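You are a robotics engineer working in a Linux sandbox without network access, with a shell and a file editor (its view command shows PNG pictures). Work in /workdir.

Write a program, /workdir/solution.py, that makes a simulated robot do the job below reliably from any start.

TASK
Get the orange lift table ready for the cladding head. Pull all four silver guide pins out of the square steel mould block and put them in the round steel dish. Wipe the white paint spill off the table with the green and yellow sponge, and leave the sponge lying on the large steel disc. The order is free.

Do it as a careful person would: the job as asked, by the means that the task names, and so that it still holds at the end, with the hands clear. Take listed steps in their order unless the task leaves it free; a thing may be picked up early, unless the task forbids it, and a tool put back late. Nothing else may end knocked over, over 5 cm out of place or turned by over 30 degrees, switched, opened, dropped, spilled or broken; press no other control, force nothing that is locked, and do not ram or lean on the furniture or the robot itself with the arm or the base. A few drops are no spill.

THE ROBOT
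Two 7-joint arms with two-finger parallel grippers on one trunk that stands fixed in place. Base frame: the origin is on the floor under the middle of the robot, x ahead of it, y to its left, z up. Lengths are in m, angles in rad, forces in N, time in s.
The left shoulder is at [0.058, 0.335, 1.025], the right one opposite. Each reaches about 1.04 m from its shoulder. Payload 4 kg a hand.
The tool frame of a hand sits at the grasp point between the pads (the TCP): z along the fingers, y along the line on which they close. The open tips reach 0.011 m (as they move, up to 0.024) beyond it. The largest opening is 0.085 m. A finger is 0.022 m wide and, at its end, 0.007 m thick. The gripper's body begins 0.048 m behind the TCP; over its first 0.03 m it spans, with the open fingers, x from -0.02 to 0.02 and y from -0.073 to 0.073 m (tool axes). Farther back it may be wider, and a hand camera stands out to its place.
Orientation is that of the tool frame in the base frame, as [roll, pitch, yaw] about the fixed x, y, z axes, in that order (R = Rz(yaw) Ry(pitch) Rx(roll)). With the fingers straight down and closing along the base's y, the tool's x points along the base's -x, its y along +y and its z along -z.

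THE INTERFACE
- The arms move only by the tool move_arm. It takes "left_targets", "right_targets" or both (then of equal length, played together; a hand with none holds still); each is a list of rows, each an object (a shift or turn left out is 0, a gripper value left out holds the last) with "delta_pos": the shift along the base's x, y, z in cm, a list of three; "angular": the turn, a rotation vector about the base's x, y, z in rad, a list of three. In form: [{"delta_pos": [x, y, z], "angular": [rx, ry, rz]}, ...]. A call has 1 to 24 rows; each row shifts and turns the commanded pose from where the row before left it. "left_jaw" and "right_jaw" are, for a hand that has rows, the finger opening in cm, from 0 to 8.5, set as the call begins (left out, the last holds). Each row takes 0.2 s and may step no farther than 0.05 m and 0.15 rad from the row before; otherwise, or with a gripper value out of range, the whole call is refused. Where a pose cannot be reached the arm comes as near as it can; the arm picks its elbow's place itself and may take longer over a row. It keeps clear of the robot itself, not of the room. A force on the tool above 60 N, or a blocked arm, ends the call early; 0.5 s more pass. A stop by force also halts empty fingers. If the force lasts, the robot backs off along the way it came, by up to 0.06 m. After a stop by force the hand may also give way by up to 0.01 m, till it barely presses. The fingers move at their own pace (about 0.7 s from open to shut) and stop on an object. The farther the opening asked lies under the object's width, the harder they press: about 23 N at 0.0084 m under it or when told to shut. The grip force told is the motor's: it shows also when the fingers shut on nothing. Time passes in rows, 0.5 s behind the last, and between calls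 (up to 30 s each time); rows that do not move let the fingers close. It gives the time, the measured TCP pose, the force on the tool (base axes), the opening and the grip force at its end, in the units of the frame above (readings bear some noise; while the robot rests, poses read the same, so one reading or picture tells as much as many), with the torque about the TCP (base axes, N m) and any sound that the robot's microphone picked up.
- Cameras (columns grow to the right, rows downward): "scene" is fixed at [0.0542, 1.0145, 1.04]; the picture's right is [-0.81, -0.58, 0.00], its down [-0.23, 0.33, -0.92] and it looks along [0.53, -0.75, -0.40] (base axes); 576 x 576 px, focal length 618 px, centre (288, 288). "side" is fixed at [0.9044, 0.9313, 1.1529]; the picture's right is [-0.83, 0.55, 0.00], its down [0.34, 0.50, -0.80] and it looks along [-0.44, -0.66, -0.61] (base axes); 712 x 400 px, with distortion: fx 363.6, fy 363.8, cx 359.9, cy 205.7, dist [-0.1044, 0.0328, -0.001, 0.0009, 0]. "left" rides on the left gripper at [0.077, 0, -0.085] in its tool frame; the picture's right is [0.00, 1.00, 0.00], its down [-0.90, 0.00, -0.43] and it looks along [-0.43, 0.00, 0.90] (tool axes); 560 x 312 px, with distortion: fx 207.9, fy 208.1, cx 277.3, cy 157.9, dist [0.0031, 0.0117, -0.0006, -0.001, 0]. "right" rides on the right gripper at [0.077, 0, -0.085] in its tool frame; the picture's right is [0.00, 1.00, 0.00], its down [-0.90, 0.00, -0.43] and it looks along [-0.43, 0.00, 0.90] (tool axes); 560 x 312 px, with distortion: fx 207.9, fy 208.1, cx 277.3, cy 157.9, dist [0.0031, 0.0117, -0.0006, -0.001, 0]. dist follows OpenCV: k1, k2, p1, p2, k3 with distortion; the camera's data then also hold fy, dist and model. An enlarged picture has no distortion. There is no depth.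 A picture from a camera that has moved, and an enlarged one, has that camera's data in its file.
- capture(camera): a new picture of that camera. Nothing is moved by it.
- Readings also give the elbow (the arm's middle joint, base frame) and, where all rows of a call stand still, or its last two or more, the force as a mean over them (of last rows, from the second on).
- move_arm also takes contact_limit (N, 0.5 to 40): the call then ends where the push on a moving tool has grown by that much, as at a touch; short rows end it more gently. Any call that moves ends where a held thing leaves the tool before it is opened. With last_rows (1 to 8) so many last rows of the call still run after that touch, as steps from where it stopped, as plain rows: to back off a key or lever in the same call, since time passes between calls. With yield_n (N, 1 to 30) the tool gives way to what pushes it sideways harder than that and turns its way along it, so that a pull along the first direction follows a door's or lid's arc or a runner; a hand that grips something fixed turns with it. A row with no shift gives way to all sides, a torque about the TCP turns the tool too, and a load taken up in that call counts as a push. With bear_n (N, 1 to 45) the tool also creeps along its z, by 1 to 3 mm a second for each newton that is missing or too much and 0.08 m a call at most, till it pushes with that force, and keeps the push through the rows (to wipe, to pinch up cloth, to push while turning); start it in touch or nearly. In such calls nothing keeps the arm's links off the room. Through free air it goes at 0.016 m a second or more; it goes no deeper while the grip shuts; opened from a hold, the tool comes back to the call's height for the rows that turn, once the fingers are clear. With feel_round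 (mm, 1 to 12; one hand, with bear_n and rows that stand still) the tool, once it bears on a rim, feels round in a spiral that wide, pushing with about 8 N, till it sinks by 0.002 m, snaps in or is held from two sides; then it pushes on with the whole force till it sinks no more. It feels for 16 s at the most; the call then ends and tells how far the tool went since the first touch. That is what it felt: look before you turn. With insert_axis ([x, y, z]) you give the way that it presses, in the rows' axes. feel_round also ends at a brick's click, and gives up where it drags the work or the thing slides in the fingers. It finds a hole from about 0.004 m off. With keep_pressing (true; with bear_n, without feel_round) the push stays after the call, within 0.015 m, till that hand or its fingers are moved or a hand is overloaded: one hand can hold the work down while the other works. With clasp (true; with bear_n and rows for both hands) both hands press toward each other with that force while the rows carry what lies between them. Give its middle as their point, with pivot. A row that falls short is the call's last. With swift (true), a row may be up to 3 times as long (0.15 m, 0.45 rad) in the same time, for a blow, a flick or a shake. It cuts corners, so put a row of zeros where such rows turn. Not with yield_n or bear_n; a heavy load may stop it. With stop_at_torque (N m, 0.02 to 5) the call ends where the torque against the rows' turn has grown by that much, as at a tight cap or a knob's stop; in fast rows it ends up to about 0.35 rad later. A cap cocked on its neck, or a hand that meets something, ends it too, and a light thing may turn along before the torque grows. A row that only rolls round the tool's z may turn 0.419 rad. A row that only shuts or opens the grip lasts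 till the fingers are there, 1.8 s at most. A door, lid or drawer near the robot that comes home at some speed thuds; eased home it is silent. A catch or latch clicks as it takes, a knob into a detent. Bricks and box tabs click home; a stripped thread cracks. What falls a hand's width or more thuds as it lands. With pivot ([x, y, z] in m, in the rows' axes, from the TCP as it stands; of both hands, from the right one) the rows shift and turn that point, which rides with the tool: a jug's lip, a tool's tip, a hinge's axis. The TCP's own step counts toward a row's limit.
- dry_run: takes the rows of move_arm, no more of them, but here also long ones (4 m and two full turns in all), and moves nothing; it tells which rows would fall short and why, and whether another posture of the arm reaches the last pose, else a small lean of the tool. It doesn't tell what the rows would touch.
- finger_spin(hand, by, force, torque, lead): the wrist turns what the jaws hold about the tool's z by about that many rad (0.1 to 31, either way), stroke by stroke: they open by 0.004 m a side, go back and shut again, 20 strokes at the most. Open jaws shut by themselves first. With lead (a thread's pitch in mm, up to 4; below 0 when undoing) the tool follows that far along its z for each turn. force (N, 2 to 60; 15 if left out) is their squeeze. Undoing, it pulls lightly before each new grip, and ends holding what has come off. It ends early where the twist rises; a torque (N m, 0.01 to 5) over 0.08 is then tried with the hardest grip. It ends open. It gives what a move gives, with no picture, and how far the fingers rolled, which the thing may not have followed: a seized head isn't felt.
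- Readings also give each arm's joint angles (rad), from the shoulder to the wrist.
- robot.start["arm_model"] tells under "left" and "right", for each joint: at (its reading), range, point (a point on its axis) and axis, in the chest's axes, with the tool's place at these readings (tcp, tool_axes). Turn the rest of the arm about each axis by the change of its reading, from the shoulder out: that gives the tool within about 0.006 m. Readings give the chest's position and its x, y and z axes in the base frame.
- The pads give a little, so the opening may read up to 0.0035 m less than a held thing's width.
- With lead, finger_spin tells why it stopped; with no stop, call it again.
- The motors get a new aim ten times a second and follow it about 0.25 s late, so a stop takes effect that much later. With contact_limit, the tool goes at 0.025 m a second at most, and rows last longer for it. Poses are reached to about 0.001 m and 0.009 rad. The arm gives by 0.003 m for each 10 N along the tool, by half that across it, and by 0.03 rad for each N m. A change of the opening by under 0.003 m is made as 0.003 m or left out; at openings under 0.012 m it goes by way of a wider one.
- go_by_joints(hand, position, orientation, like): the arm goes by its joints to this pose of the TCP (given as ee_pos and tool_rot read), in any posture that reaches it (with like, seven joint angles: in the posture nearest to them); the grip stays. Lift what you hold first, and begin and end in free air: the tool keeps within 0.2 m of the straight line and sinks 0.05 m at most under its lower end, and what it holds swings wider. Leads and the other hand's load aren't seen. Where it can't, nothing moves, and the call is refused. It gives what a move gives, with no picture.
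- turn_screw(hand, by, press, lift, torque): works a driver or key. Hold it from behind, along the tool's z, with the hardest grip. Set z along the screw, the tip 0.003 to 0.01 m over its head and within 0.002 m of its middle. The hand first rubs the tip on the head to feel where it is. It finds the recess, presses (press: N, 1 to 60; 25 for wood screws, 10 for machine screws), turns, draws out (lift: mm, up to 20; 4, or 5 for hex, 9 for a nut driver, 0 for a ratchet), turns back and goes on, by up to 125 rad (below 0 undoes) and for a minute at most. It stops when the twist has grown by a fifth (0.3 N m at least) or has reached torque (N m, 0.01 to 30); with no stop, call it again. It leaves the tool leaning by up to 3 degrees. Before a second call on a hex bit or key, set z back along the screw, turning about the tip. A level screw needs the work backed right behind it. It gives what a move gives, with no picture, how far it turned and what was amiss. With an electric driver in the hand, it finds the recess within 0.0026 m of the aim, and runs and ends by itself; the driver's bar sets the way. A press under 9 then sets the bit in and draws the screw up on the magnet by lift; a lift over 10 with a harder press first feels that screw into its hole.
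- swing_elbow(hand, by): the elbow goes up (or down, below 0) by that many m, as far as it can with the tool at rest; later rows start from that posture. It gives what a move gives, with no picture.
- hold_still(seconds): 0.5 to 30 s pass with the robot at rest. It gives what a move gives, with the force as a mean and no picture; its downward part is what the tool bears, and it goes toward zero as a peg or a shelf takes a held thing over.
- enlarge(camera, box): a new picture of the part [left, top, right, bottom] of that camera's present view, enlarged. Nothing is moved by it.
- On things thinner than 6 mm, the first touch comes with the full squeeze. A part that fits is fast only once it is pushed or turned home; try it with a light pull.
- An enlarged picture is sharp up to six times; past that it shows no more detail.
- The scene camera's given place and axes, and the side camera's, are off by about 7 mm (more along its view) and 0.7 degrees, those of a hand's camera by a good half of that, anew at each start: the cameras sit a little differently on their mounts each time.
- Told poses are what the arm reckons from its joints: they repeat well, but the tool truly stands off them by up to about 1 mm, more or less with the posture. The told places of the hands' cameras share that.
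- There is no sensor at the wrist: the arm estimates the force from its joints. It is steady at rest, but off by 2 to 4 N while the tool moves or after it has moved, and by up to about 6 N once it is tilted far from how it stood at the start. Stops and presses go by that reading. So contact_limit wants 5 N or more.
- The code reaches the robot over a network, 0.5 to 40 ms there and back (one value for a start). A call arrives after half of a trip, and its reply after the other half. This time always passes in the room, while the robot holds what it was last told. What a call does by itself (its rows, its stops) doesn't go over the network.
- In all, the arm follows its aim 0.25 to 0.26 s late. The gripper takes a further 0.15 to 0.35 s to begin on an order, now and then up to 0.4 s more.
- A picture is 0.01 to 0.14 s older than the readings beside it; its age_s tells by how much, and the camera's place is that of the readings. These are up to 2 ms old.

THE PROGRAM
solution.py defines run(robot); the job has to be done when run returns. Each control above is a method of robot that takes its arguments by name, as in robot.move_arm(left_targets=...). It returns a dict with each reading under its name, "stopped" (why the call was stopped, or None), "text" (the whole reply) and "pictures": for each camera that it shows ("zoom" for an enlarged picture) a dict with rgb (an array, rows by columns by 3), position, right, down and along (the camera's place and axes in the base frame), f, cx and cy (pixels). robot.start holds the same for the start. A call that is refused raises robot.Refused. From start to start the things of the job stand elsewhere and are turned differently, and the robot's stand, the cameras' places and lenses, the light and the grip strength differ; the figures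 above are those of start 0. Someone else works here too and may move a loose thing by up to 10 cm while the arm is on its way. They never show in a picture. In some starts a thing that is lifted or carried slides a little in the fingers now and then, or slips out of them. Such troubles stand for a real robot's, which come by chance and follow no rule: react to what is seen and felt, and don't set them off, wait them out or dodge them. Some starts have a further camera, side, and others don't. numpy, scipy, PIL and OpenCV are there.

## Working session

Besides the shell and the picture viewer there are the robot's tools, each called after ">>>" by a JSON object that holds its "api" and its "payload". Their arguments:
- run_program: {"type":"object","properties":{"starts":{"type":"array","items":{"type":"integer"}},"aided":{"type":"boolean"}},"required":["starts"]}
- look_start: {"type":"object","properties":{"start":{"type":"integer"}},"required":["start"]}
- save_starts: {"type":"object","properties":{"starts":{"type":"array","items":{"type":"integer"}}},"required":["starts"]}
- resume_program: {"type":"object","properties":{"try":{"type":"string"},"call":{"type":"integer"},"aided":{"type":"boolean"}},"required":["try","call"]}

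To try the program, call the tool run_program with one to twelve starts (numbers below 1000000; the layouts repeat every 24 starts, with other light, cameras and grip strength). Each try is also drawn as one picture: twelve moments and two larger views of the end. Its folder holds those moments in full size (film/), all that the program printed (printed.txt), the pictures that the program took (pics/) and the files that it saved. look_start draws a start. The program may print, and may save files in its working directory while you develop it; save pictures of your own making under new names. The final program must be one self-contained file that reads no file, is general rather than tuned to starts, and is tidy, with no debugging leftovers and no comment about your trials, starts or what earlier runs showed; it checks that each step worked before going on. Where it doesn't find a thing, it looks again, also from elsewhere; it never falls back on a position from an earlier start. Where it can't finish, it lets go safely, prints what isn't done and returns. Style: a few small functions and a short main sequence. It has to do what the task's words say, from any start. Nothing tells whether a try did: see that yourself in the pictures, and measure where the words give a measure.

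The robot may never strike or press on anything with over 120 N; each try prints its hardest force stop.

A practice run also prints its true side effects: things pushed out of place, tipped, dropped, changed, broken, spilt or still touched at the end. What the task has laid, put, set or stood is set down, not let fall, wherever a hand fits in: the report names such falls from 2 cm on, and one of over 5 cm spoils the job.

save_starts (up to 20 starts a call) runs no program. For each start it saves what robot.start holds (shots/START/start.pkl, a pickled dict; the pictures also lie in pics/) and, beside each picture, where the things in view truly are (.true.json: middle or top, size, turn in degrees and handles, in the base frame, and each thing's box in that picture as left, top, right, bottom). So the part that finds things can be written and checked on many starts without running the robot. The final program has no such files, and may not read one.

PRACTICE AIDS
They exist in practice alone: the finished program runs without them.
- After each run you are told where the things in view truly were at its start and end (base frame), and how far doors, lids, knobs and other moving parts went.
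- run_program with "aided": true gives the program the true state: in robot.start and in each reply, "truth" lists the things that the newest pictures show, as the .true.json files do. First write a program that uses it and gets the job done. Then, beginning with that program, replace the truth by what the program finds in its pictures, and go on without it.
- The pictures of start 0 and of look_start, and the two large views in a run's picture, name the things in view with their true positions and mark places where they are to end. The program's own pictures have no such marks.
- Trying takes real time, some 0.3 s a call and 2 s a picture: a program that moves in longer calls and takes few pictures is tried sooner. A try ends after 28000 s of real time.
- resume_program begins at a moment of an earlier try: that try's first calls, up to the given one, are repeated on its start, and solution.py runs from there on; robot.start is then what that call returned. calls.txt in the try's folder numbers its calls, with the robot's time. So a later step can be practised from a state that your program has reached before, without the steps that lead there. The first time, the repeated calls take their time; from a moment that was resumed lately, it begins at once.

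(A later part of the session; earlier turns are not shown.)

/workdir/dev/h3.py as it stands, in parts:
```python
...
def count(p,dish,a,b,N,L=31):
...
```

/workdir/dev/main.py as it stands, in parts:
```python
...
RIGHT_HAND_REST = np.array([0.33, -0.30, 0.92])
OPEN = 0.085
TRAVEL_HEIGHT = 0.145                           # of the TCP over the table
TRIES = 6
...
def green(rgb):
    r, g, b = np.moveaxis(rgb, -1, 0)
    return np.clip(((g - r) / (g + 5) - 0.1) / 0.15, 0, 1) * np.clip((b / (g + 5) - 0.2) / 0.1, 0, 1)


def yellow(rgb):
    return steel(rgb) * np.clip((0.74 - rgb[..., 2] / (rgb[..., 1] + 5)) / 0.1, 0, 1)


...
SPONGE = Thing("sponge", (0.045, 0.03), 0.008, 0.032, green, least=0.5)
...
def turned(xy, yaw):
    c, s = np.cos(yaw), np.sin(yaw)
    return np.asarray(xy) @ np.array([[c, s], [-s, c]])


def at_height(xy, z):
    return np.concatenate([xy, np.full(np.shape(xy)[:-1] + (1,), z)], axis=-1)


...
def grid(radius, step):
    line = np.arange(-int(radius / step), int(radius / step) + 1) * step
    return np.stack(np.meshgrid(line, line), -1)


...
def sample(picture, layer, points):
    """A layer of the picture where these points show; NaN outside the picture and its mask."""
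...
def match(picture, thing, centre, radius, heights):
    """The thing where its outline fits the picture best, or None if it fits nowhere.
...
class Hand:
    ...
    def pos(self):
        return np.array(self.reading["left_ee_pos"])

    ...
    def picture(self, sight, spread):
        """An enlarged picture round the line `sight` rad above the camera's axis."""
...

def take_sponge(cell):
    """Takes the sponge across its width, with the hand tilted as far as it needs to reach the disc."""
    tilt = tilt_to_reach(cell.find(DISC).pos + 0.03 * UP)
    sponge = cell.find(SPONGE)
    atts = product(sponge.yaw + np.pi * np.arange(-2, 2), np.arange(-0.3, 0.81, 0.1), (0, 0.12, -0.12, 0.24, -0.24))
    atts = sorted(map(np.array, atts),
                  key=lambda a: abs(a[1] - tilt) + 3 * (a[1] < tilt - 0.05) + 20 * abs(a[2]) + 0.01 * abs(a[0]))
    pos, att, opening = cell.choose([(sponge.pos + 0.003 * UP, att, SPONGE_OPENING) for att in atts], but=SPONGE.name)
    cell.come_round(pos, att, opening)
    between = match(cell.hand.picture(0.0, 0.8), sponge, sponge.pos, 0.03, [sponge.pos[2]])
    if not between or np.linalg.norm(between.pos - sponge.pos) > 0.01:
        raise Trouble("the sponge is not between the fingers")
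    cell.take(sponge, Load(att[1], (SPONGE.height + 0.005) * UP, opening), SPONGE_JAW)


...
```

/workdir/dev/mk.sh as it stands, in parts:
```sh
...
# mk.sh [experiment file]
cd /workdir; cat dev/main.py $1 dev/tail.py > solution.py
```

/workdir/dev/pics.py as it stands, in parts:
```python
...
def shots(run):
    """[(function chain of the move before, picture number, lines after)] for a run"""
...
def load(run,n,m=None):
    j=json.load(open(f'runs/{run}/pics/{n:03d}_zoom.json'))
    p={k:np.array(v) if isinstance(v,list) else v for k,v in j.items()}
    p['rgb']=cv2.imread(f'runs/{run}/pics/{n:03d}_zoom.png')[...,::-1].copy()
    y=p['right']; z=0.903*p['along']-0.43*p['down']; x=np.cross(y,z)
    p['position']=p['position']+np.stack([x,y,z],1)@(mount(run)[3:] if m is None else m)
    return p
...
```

View /workdir/dev/a.png

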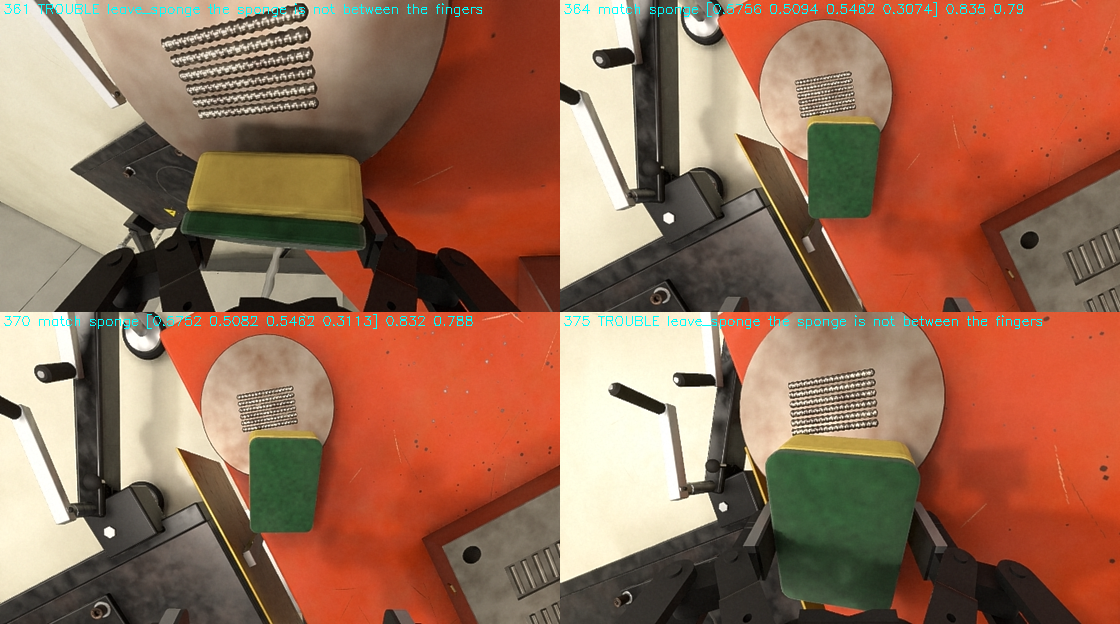

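```bash
cd /workdir; cat > dev/t13.py <<'E'
import sys; sys.path.insert(0,'dev')
from geo import *
from pics import *
import re
out=[]
for run in sorted(x.split('/')[1] for x in glob.glob('runs/0*/trace.txt')):
    if int(run[:3])<10: continue
    try: S=shots(run)
    except Exception: continue
    L=open(f'runs/{run}/trace.txt').read()
    last=None; fake=None
    for fn,n,after in S:
        ms=[a for a in after if a.startswith('match sponge')]
        if 'come_round<take_sponge' in fn and last is not None:
            p=load(run,n); rgb=p['rgb'].astype('f4'); pos=last[:3].copy()
            if fake is not None: pos[:2]+=fake
            res=[]
            for d in (0,0.025,-0.025):
                spine=pos+at_height(turned(np.c_[np.linspace(-0.025,0.025,11)+d,np.zeros(11)],last[3]),0)
                res.append(np.nan_to_num(sample(p,np.maximum(green(rgb),yellow(rgb)),spine)).mean())
            out.append((run,n,'FAKE' if fake is not None else '',np.round(turned(fake,-last[3]),3) if fake is not None else '',np.round(res,2),any('not between' in a for a in after)))
            fake=None
        elif ms: last=np.array([float(x) for x in re.findall(r'-?\d+\.\d*(?:e-?\d+)?',ms[-1])[:4]])
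        for a in after:
            if a.startswith("FAKEMOVE ('take_sponge'"): fake=np.array([float(x) for x in re.findall(r'-?\d+\.\d*',a)])
print(len(out), 'plain min', sorted(float(o[4][0]) for o in out if not o[2])[:12])
print('shifted', np.percentile([o[4][1:] for o in out if not o[2]],[0,10,50,90,100],axis=0))
for o in out:
    if o[2] or o[5] or o[4][0]<0.95: print(*o)
E
python3 dev/t13.py
```

```text
128 plain min [0.8199999928474426, 1.0, 1.0, 1.0, 1.0, 1.0, 1.0, 1.0, 1.0, 1.0, 1.0, 1.0]
shifted [[0.73000002 0.36000001]
 [0.85800001 0.81999999]
 [0.91000003 0.91000003]
 [1.         1.        ]
 [1.         1.        ]]
023_start144 144 FAKE [-0.031 -0.012] [0.81 1.   0.36] True
023_start147 133 FAKE [-0.004 -0.02 ] [1.   1.   0.82] True
023_start148 227 FAKE [-0.038 -0.068] [0. 0. 0.] True
023_start150 135 FAKE [ 0.076 -0.018] [0.36 0.   0.82] True
023_start151 137 FAKE [ 0.012 -0.022] [1.   0.73 0.91] True
023_start152 146 FAKE [-0.076  0.004] [0.27 0.64 0.  ] True
023_start153 134 FAKE [-0.062  0.041] [0. 0. 0.] True
023_start153 231   [0.82 1.   0.36] True
023_start153 247   [1.   1.   0.89] True
023_start153 261   [1.   1.   0.86] True
023_start153 275   [1.   1.   0.97] True
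023_start153 288   [1.  1.  0.8] True
023_start153 304   [1.   1.   0.97] True
023_start153 318   [1.   1.   0.84] True
023_start153 334   [1.   1.   0.83] True
023_start153 347   [1.   1.   0.73] True
023_start153 361   [1.   1.   0.65] True
023_start153 375   [1.   1.   0.81] True
023_start155 158 FAKE [-0.049 -0.018] [0.45 0.91 0.  ] True
```

```bash
cd /workdir; python3 - <<'E'
s=open('dev/main.py').read()
def rep(a,b):
    global s
    assert s.count(a)==1,(s.count(a),a)
    s=s.replace(a,b)
rep('''    between = match(cell.hand.picture(0.0, 0.8), sponge, sponge.pos, 0.03, [sponge.pos[2]])
    if not between or np.linalg.norm(between.pos - sponge.pos) > 0.01:
''','''    if not still_there(sponge, cell.hand.picture(0.0, 0.8)):
''')
rep('''def take_sponge(cell):
''','''def still_there(sponge, picture):
    """Tells by the sponge's outline, or by its colours if it leans on something and shows none."""
    found = match(picture, sponge, sponge.pos, 0.03, [sponge.pos[2]])
    if found:
        return np.linalg.norm(found.pos - sponge.pos) < 0.01
    rgb = picture["rgb"].astype("f4")
    colours = sample(picture, np.maximum(green(rgb), yellow(rgb)), sponge.pos + at_height(grid(0.02, 0.005), 0))
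    return np.nan_to_num(colours).mean() > 0.8


def take_sponge(cell):
''')
rep("OPEN = 0.085\n","")
open('dev/main.py','w').write(s)
t=open('dev/t13.py').read()
t=t.replace("            out.append((run,n,","            res=[res[0],float(still_there(replace(SPONGE,pos=pos,yaw=last[3]),p)),0]\n            out.append((run,n,").replace("or o[4][0]<0.95","or o[4][1]<0.95")
open('dev/t14.py','w').write(t)
E
python3 dev/t14.py | cut -c1-100
```

```text
128 plain min [0.82, 1.0, 1.0, 1.0, 1.0, 1.0, 1.0, 1.0, 1.0, 1.0, 1.0, 1.0]
shifted [[0. 0.]
 [1. 0.]
 [1. 0.]
 [1. 0.]
 [1. 0.]]
023_start144 144 FAKE [-0.031 -0.012] [0.81 0.   0.  ] True
023_start147 133 FAKE [-0.004 -0.02 ] [1. 0. 0.] True
023_start148 227 FAKE [-0.038 -0.068] [0. 0. 0.] True
023_start150 135 FAKE [ 0.076 -0.018] [0.36 0.   0.  ] True
023_start151 137 FAKE [ 0.012 -0.022] [1. 0. 0.] True
023_start152 146 FAKE [-0.076  0.004] [0.27 0.   0.  ] True
023_start153 134 FAKE [-0.062  0.041] [0. 0. 0.] True
023_start153 231   [0.82 1.   0.  ] True
023_start153 247   [1. 1. 0.] True
023_start153 261   [1. 1. 0.] True
023_start153 275   [1. 1. 0.] True
023_start153 288   [1. 1. 0.] True
023_start153 304   [1. 1. 0.] True
023_start153 318   [1. 1. 0.] True
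023_start153 334   [1. 1. 0.] True
023_start153 347   [1. 1. 0.] True
023_start153 361   [1. 1. 0.] True
023_start153 375   [1. 0. 0.] True
023_start155 158 FAKE [-0.049 -0.018] [0.45 0.   0.  ] True
```

```bash
cd /workdir; grep -v 'TRACE(' dev/main.py > solution.py; python3 -m py_compile solution.py && wc solution.py; grep -n "TRACE\|open(\|truth\|#" solution.py | cut -c1-150; awk 'length>120' solution.py; sed -n '/^# -* the pins/,$p' solution.py
```

```text
  860  4794 40225 solution.py
21:FINGERTIPS = np.array([0.0, 0.0, 0.023])        # in the tool frame, nearly shut
22:CAMERA_PLACE = np.array([0.077, 0.0, -0.085])   # in the tool frame
23:CAMERA_PITCH = 0.445                            # between its axis and the tool's z
24:FINGER_LINE = 0.06                              # the fingers show from this far under its axis on
26:TRAVEL_HEIGHT = 0.145                           # of the TCP over the table
30:HEAD_IN_HAND = np.array([0.002, 0.0, 0.013])    # the middle of a held pin's head, in the tool frame
31:HEAD_WHEN_LAID = np.array([0.012, 0.0, 0.034])  # from the middle of its lane, as its other end touches
32:LANES = 0.031, -0.031, 0.011, -0.011            # side by side in the dish
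33:DISH_FLOOR = 0.014                              # over the table
34:DISH_PLAY = 0.04                                # how far it may be moved
37:PAINT_GRAIN, SPECK = 0.0015, 6e-5                # a speck (m2) is a drop or a scratch, no spill
44:# ---------------------------------------------------------------- the things and their looks
102:    profile: Callable = edge      # how the colour runs across the outline
103:    grain: float = 0.003          # the detail at which the outline is sought
104:    least: float = 0.55           # the contrast at which it counts as seen
105:    taper: float = 0.0            # by how much the wall draws in at the foot
222:# ---------------------------------------------------------------- the hand
316:# ---------------------------------------------------------------- the work place
322:    offset: np.ndarray    # of the TCP from the middle of the load's foot, at yaw 0
323:    opening: float        # that frees it
324:    leeway: float = 0.022  # by how much it may touch early
333:        self.seen = {}       # the things, by name
334:        self.pins = []       # as they stand in the block
457:            self.load.leeway = 0.045      # the same touch after a new look means that the load hangs low
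482:# ---------------------------------------------------------------- getting the bearings
539:# ---------------------------------------------------------------- the pins
595:    for aside in 0, 0.8, -0.8:      # till the fingers do not come down on a pin
628:        if surface is cell.table:       # a second view peers under the rim of the dish
694:# ---------------------------------------------------------------- the spill and the sponge
825:# ---------------------------------------------------------------- the job
831:            if tried == 2:      # a fresh grip and posture may help
855:    for _ in range(2):      # the second round makes up for what failed and looks the table over
# ---------------------------------------------------------------- the pins

def see_head(cell, pin, radius, raised=0.0, turn=0.0):
    return match(cell.look(pin.pos, 0.05, turn=turn), pin, pin.pos, radius, [pin.pos[2] + raised])


def pull_pin(cell, head):
    """Takes an upright pin with the hand tilted, so that it can be laid down by tilting back."""
    yaws = heading(head.pos - SHOULDER) + np.array([0, 0.4, -0.4, 0.8, -0.8, 1.2, -1.2])
    atts = [np.array([yaw, PIN_TILT, 0]) for yaw in yaws]
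    grips = [(head.pos - 0.005 * UP - rotation(att).apply(HEAD_IN_HAND), att, opening)
             for opening in (0.05, 0.034) for att in atts]
    cell.come_round(*cell.choose(grips, but=head.name))
    cell.take(head, Load(-PIN_TILT, HEAD_WHEN_LAID - rotation([0, -PIN_TILT, 0]).apply(HEAD_IN_HAND), 0.03))


def pin_grips(pin):
    """The ways to take a lying pin, the plainest first: across its shaft, else by its ends."""
    tilts = sorted(0.15 * np.arange(-4, 5), key=abs)
    for opening, turn, play in (0.045, 0, 0.012), (0.028, 0, 0.018), (0.072, np.pi / 2, 0.006):
        for skew, tilt, shift, half in product((0, 0.2, -0.2), tilts, (0, play, -play), range(-2, 2)):
            att = np.array([pin.yaw + turn + skew + half * np.pi, tilt, 0])
            tips = pin.pos + at_height(turned([shift, 0], att[0] - skew), 0.011 * abs(np.sin(tilt)) - 0.005)
            yield tips - rotation(att).apply(FINGERTIPS), att, opening


def pick_up_pin(cell, pin):
    """A pin that can only be taken by its ends is first moved into the open."""
    pos, att, opening = cell.choose(pin_grips(pin), but=pin.name)
    cell.come_round(pos, att, opening)
    by_ends = opening > 2 * pin.half[0]
    offset = at_height(turned((pos - pin.pos)[:2], -att[0]), pos[2] - pin.pos[2] + pin.height)
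    cell.take(pin, Load(att[1], offset, opening if by_ends else 0.03))
    if by_ends:
        cell.free_hand()
        raise Trouble("the pin had to be moved into the open first")


def dish_room(cell, pin):
    """The shift of the dish that best clears a pin lying close to it, or None. All shifts add up to 4 cm at most."""
    dish = cell.seen[DISH.name]
    shifts = grid(DISH_PLAY, 0.005).reshape(-1, 2)
    goals = dish.pos[:2] + shifts[np.linalg.norm(shifts, axis=1) <= DISH_PLAY] - cell.dish_shift
    for thing in cell.things(but=DISH.name):
        goals = goals[thing.distance(goals) >= min(thing.distance(dish.pos[:2]), dish.half[0] + 0.005)]
    goals = np.vstack([dish.pos[:2], goals[cell.table.distance(goals) < -0.045]])
    room = pin.distance(goals) - dish.half[0]
    return goals[room.argmax()] - dish.pos[:2] if room[0] < min(0.02, room.max() - 0.01) else None


def draw_dish(cell, shift):
    """Draws the dish along with the shut fingers, low against its wall so that it does not tip."""
    hand, dish = cell.hand, cell.seen[DISH.name]
    way = shift / np.linalg.norm(shift)
    cell.dish_view = None
    hand.jaw(0.0)
    for aside in 0, 0.8, -0.8:      # till the fingers do not come down on a pin
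        tips = at_height(dish.pos[:2] + turned(0.045 * way, aside), cell.level + DISH_FLOOR + 0.005)
        atts = [np.array([heading(tips - SHOULDER) + turn, tilt, 0])
                for tilt, turn in product((0, -0.2, -0.4), (0, 0.7, -0.7))]
        pos, att, _ = cell.choose([(tips - rotation(att).apply(FINGERTIPS), att, 0.0) for att in atts], but=DISH.name)
        cell.travel(pos, att)
        if not hand.go(pos, att, pace=0.005, contact_limit=8):
            break
    hand.reach(hand.pos + at_height(shift + 0.009 * way, 0.002), pace=0.004, contact_limit=20)
    hand.reach(hand.pos - at_height(0.008 * way, 0))
    cell.dish_shift += cell.find(DISH).pos[:2] - dish.pos[:2]


def follow_block(cell):
    """Notes the new places if the block has been moved."""
    block = cell.seen[BLOCK.name]
    now = match(cell.look(block.pos, 0.2, 0.4, 0.3), BLOCK, block.pos, 0.13, [block.pos[2]])
    if now and np.linalg.norm(now.pos - block.pos) > 0.008:
        turn = (now.yaw - block.yaw + np.pi / 4) % (np.pi / 2) - np.pi / 4
        for pin in cell.pins:
            pin.pos[:2] = now.pos[:2] + turned((pin.pos - block.pos)[:2], turn)
        cell.seen[BLOCK.name] = now
        raise Trouble("the mould block has been moved")


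def seek_pin(cell, pictures, kind, surface, covers):
    """A pin that lies or stands on the surface, or None. A close look has to confirm it."""
    for picture in pictures:
        rough = match(masked(picture, surface, covers), replace(kind, least=0.8 * kind.least), surface.pos,
                      np.hypot(*surface.half), [surface.pos[2] + kind.height])
        if not rough:
            continue
        views = [(0, 0)]
        if surface is cell.table:       # a second view peers under the rim of the dish
            to_dish = heading(cell.seen[DISH.name].pos - rough.pos) - heading(rough.pos - SHOULDER)
            views.append(((to_dish + np.pi / 2) % np.pi - np.pi / 2, 0.35 * np.sign(np.cos(to_dish))))
        for turn, slant in views:
            close = cell.look(rough.pos, 0.07, turn=turn, slant=slant)
            between_pins = masked(close, cell.table, [pin for pin in cell.pins if pin.name in cell.seen])
            found = (match(between_pins, PIN_HEAD, rough.pos, 0.04, [surface.pos[2] + PIN_HEAD.height])
                     or match(masked(close, surface, covers), kind, rough.pos, 0.04, [rough.pos[2]]))
            if found:
                return found
    return None


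def find_fallen_pin(cell, pin):
    """Looks in the mouth of its hole, all over the block and all over the table."""
    follow_block(cell)
    cell.seen.pop(pin.name, None)
    block = cell.seen[BLOCK.name]
    views = (cell.look(block.pos, 0.17, 0.4, 0.3, slant=slant) for slant in (0, 0.3, -0.3))
    found = see_head(cell, pin, 0.04, raised=0.02) or seek_pin(cell, views, PIN_ON_BLOCK, block, cell.pins)
    if not found:
        for thing in DISC, SPONGE, DISH:
            cell.find(thing)
        found = seek_pin(cell, cell.overviews(), LYING_PIN, cell.table, cell.things())
        shift = dish_room(cell, found) if found and not found.is_round else None
        if shift is not None:
            draw_dish(cell, shift)
            raise Trouble("the dish had to be drawn away from the pin")
    return found


def fetch_pin(cell, pin):
    """Takes the pin from its hole, or from where it has fallen outside the dish. Tells whether it was there."""
    cell.seen.pop(LYING_PIN.name, None)
    found = see_head(cell, pin, 0.01) or see_head(cell, pin, 0.01, turn=0.8) or find_fallen_pin(cell, pin)
    if found:
        cell.seen.setdefault(found.name, found)
        (pull_pin if found.is_round else pick_up_pin)(cell, found)
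    return bool(found)


def see_into_dish(cell):
    """A map of the sharp dark lines in the dish. Pins draw such lines, reflections do not."""
    dish = cell.find(DISH)
    picture = cell.look(dish.pos, 0.08)
    xy = grid(0.065, DISH_GRAIN)
    places = at_height(dish.pos[:2] + xy, cell.level + DISH_FLOOR + LYING_PIN.height)
    light = np.nan_to_num(sample(picture, brightness(picture["rgb"].astype("f4")), places), nan=5)
    lines = cv2.GaussianBlur(light, (0, 0), 5) - cv2.GaussianBlur(light, (0, 0), 2)
    return lines * (np.linalg.norm(xy, axis=-1) < 0.058)


def move_pin(cell, pin, lane):
    """Lays one pin in the dish and sees that it is there."""
    if cell.dish_view is None:
        cell.dish_view = see_into_dish(cell)
    if cell.hand.holding or fetch_pin(cell, pin):
        dish = cell.find(DISH, distance=0.2, slant=-0.73)
        cell.set_down(at_height(dish.pos[:2], cell.level + DISH_FLOOR), lane, into=DISH.name)
    view = see_into_dish(cell)
    new_lines = view - cv2.dilate(cell.dish_view, np.ones((7, 7))) > 0.06
    if new_lines.sum() * DISH_GRAIN ** 2 < 1e-4:
        raise Trouble("the pin is not to be seen in the dish")
    cell.dish_view = view


# ---------------------------------------------------------------- the spill and the sponge

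def see_paint(cell, picture, centre, radius):
    """The places on the bare table that are whiter than the table, patch by patch."""
    picture = masked(picture, cell.table, cell.things(), 0.012)
    xy = centre[:2] + grid(radius, PAINT_GRAIN)
    r, g, b = [sample(picture, picture["rgb"][..., k].astype("f4"), at_height(xy, cell.level)) for k in range(3)]
    paint = r > 0.7 * np.nanmedian(r)
    for blue, least in (b / (r + 5), 0.15), (b / (g + 5), 0.08):
        paint &= blue > np.nanpercentile(blue, 30) + least
    count, labels = cv2.connectedComponents(cv2.morphologyEx(paint.astype("u1"), cv2.MORPH_OPEN, np.ones((3, 3))))
    return [xy[labels == k] for k in range(1, count) if np.sum(labels == k) * PAINT_GRAIN ** 2 > SPECK]


def find_spill(cell):
    """The middle of the largest patch of paint on the table."""
    for picture in cell.overviews():
        patches = see_paint(cell, picture, cell.table.pos, 0.42)
        if patches and max(map(len, patches)) * PAINT_GRAIN ** 2 > 10 * SPECK:
            return at_height(max(patches, key=len).mean(0), cell.level)
    raise Trouble("no spill was found")


def paint_left(cell):
    """All the paint round the spill's place, seen over the front of what the hand may hold."""
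    patches = see_paint(cell, cell.look(cell.spill, 0.12, 0.42, 0.38), cell.spill, 0.12)
    return np.vstack([np.empty((0, 2)), *patches])


def tilt_to_reach(place):
    for tilt in np.arange(0, 0.81, 0.1):
        if in_reach(place, [heading(place - SHOULDER), tilt, 0]):
            break
    return tilt


def still_there(sponge, picture):
    """Tells by the sponge's outline, or by its colours if it leans on something and shows none."""
    found = match(picture, sponge, sponge.pos, 0.03, [sponge.pos[2]])
    if found:
        return np.linalg.norm(found.pos - sponge.pos) < 0.01
    rgb = picture["rgb"].astype("f4")
    colours = sample(picture, np.maximum(green(rgb), yellow(rgb)), sponge.pos + at_height(grid(0.02, 0.005), 0))
    return np.nan_to_num(colours).mean() > 0.8


def take_sponge(cell):
    """Takes the sponge across its width, with the hand tilted as far as it needs to reach the disc."""
    tilt = tilt_to_reach(cell.find(DISC).pos + 0.03 * UP)
    sponge = cell.find(SPONGE)
    atts = product(sponge.yaw + np.pi * np.arange(-2, 2), np.arange(-0.3, 0.81, 0.1), (0, 0.12, -0.12, 0.24, -0.24))
    atts = sorted(map(np.array, atts),
                  key=lambda a: abs(a[1] - tilt) + 3 * (a[1] < tilt - 0.05) + 20 * abs(a[2]) + 0.01 * abs(a[0]))
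    pos, att, opening = cell.choose([(sponge.pos + 0.003 * UP, att, SPONGE_OPENING) for att in atts], but=SPONGE.name)
    cell.come_round(pos, att, opening)
    if not still_there(sponge, cell.hand.picture(0.0, 0.8)):
        raise Trouble("the sponge is not between the fingers")
    cell.take(sponge, Load(att[1], (SPONGE.height + 0.005) * UP, opening), SPONGE_JAW)


def plan_wipe(cell, paint):
    """An inward spiral over the paint that keeps the sponge and the hand off all things."""
    centre = (paint.min(0) + paint.max(0)) / 2
    angles = np.arange(0, 2 * np.pi, 0.2)
    ways = np.stack([np.cos(angles), np.sin(angles)], -1)
    rim = ways * np.maximum(((paint - centre) @ ways.T).max(0) - 0.008, 0.02)[:, None]
    turns = int(np.linalg.norm(rim, axis=1).max() / 0.032) + 1
    shrink = np.clip(np.linspace(1 + 1 / turns, 0.2, (turns + 1) * len(rim)), 0, 1)
    spiral = centre + np.tile(rim, (turns + 1, 1)) * shrink[:, None]
    places = at_height(centre + grid(np.abs(rim).max() + 0.05, 0.005).reshape(-1, 2), cell.level + 0.028)
    sole = at_height(grid(0.045, 0.015)[1:-1].reshape(-1, 2), -0.025)
    sole = rotation([0, cell.load.tilt, 0]).inv().apply(sole)
    plans = []
    for yaw in heading(places[0] - SHOULDER) + np.arange(-1.5, 1.51, 0.25):
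        att = np.array([yaw, cell.load.tilt, 0])
        free = places[(cell.clearance(places, att, hand_points(SPONGE_JAW)) > 0.006) & in_reach(places, att)
                      & (cell.clearance(places, att, sole) > 0.001) & (cell.table.distance(places[:, :2]) < -0.015)]
        if len(free):
            detour, nearest = cKDTree(free[:, :2]).query(spiral)
            plans.append((np.mean(detour ** 2), np.where(detour[:, None] < 0.004, spiral, free[nearest, :2]), att))
    if not plans:
        raise Trouble("there is no room to wipe")
    return min(plans, key=lambda plan: plan[0])[1:]


def spaced(path, step):
    run = np.concatenate([[0], np.cumsum(np.linalg.norm(np.diff(path, axis=0), axis=1))])
    return np.stack([np.interp(np.arange(0, run[-1], step), run, path[:, k]) for k in (0, 1)], -1)


def wipe(cell, paint):
    """Goes over the paint slowly, so that it soaks in and is not pushed about, then twice more for the film."""
    spiral, att = plan_wipe(cell, paint)
    path = np.vstack([spaced(spiral, 0.004), spaced(spiral[::-1], 0.01), spaced(spiral, 0.01)])
    cell.lower(at_height(path[0], cell.level + cell.load.offset[2]), att)
    for first in range(0, len(path), 24):
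        stopped = cell.hand.follow(at_height(path[first:first + 24], cell.hand.pos[2]), att,
                                   bear_n=WIPE_FORCE, insert_axis=[0, 0, -1])
        if stopped or not cell.hand.holding:
            raise Trouble(stopped or "the sponge slipped out of the fingers")


def clear_spill(cell):
    if cell.spill is None:
        cell.spill = find_spill(cell)
    paint = paint_left(cell)
    if len(paint):
        if not cell.hand.holding:
            take_sponge(cell)
        wipe(cell, paint)
        if len(paint_left(cell)):
            raise Trouble("some paint is left")


def sponge_on_disc(cell):
    sponge, disc = cell.find(SPONGE), cell.find(DISC)
    return np.linalg.norm(sponge.pos[:2] - disc.pos[:2]) < 0.02


def leave_sponge(cell):
    if not cell.hand.holding:
        if sponge_on_disc(cell):
            return
        take_sponge(cell)
    disc = cell.find(DISC, distance=0.31, sight=0.39)
    cell.set_down(disc.pos)
    cell.seen[SPONGE.name] = replace(SPONGE, pos=disc.pos + SPONGE.height * UP)
    if not sponge_on_disc(cell):
        raise Trouble("the sponge does not lie in the middle of the disc")


# ---------------------------------------------------------------- the job

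def attempt(cell, step, *details):
    """Tries a step until it works, each time from what is seen anew. Tells whether it did."""
    for tried in range(TRIES):
        try:
            if tried == 2:      # a fresh grip and posture may help
                cell.free_hand()
                cell.hand.unwind()
            step(cell, *details)
            return True
        except (Trouble, cell.hand.robot.Refused) as trouble:
            print(f"{step.__name__}: {trouble}")
    return False


def finish(cell, step, *details):
    """Like `attempt`, but a step that keeps failing ends with the hand empty and clear."""
    done = attempt(cell, step, *details)
    if not done:
        attempt(cell, Cell.free_hand)
    return done


def run(robot):
    cell = Cell(robot)
    if not attempt(cell, get_bearings):
        print("Not done: all of the job, as the table could not be made out.")
        return
    left = list(zip(cell.pins, LANES))
    for _ in range(2):      # the second round makes up for what failed and looks the table over
        left = [(pin, lane) for pin, lane in left if not finish(cell, move_pin, pin, lane)]
        results = {"wiping up the spill": finish(cell, clear_spill),
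                   "leaving the sponge on the disc": finish(cell, leave_sponge)}
    undone = [f"{pin.name} into the dish" for pin, _ in left] + [part for part, done in results.items() if not done]
    print("Not done: " + ", ".join(undone) if undone else "Done.")
```

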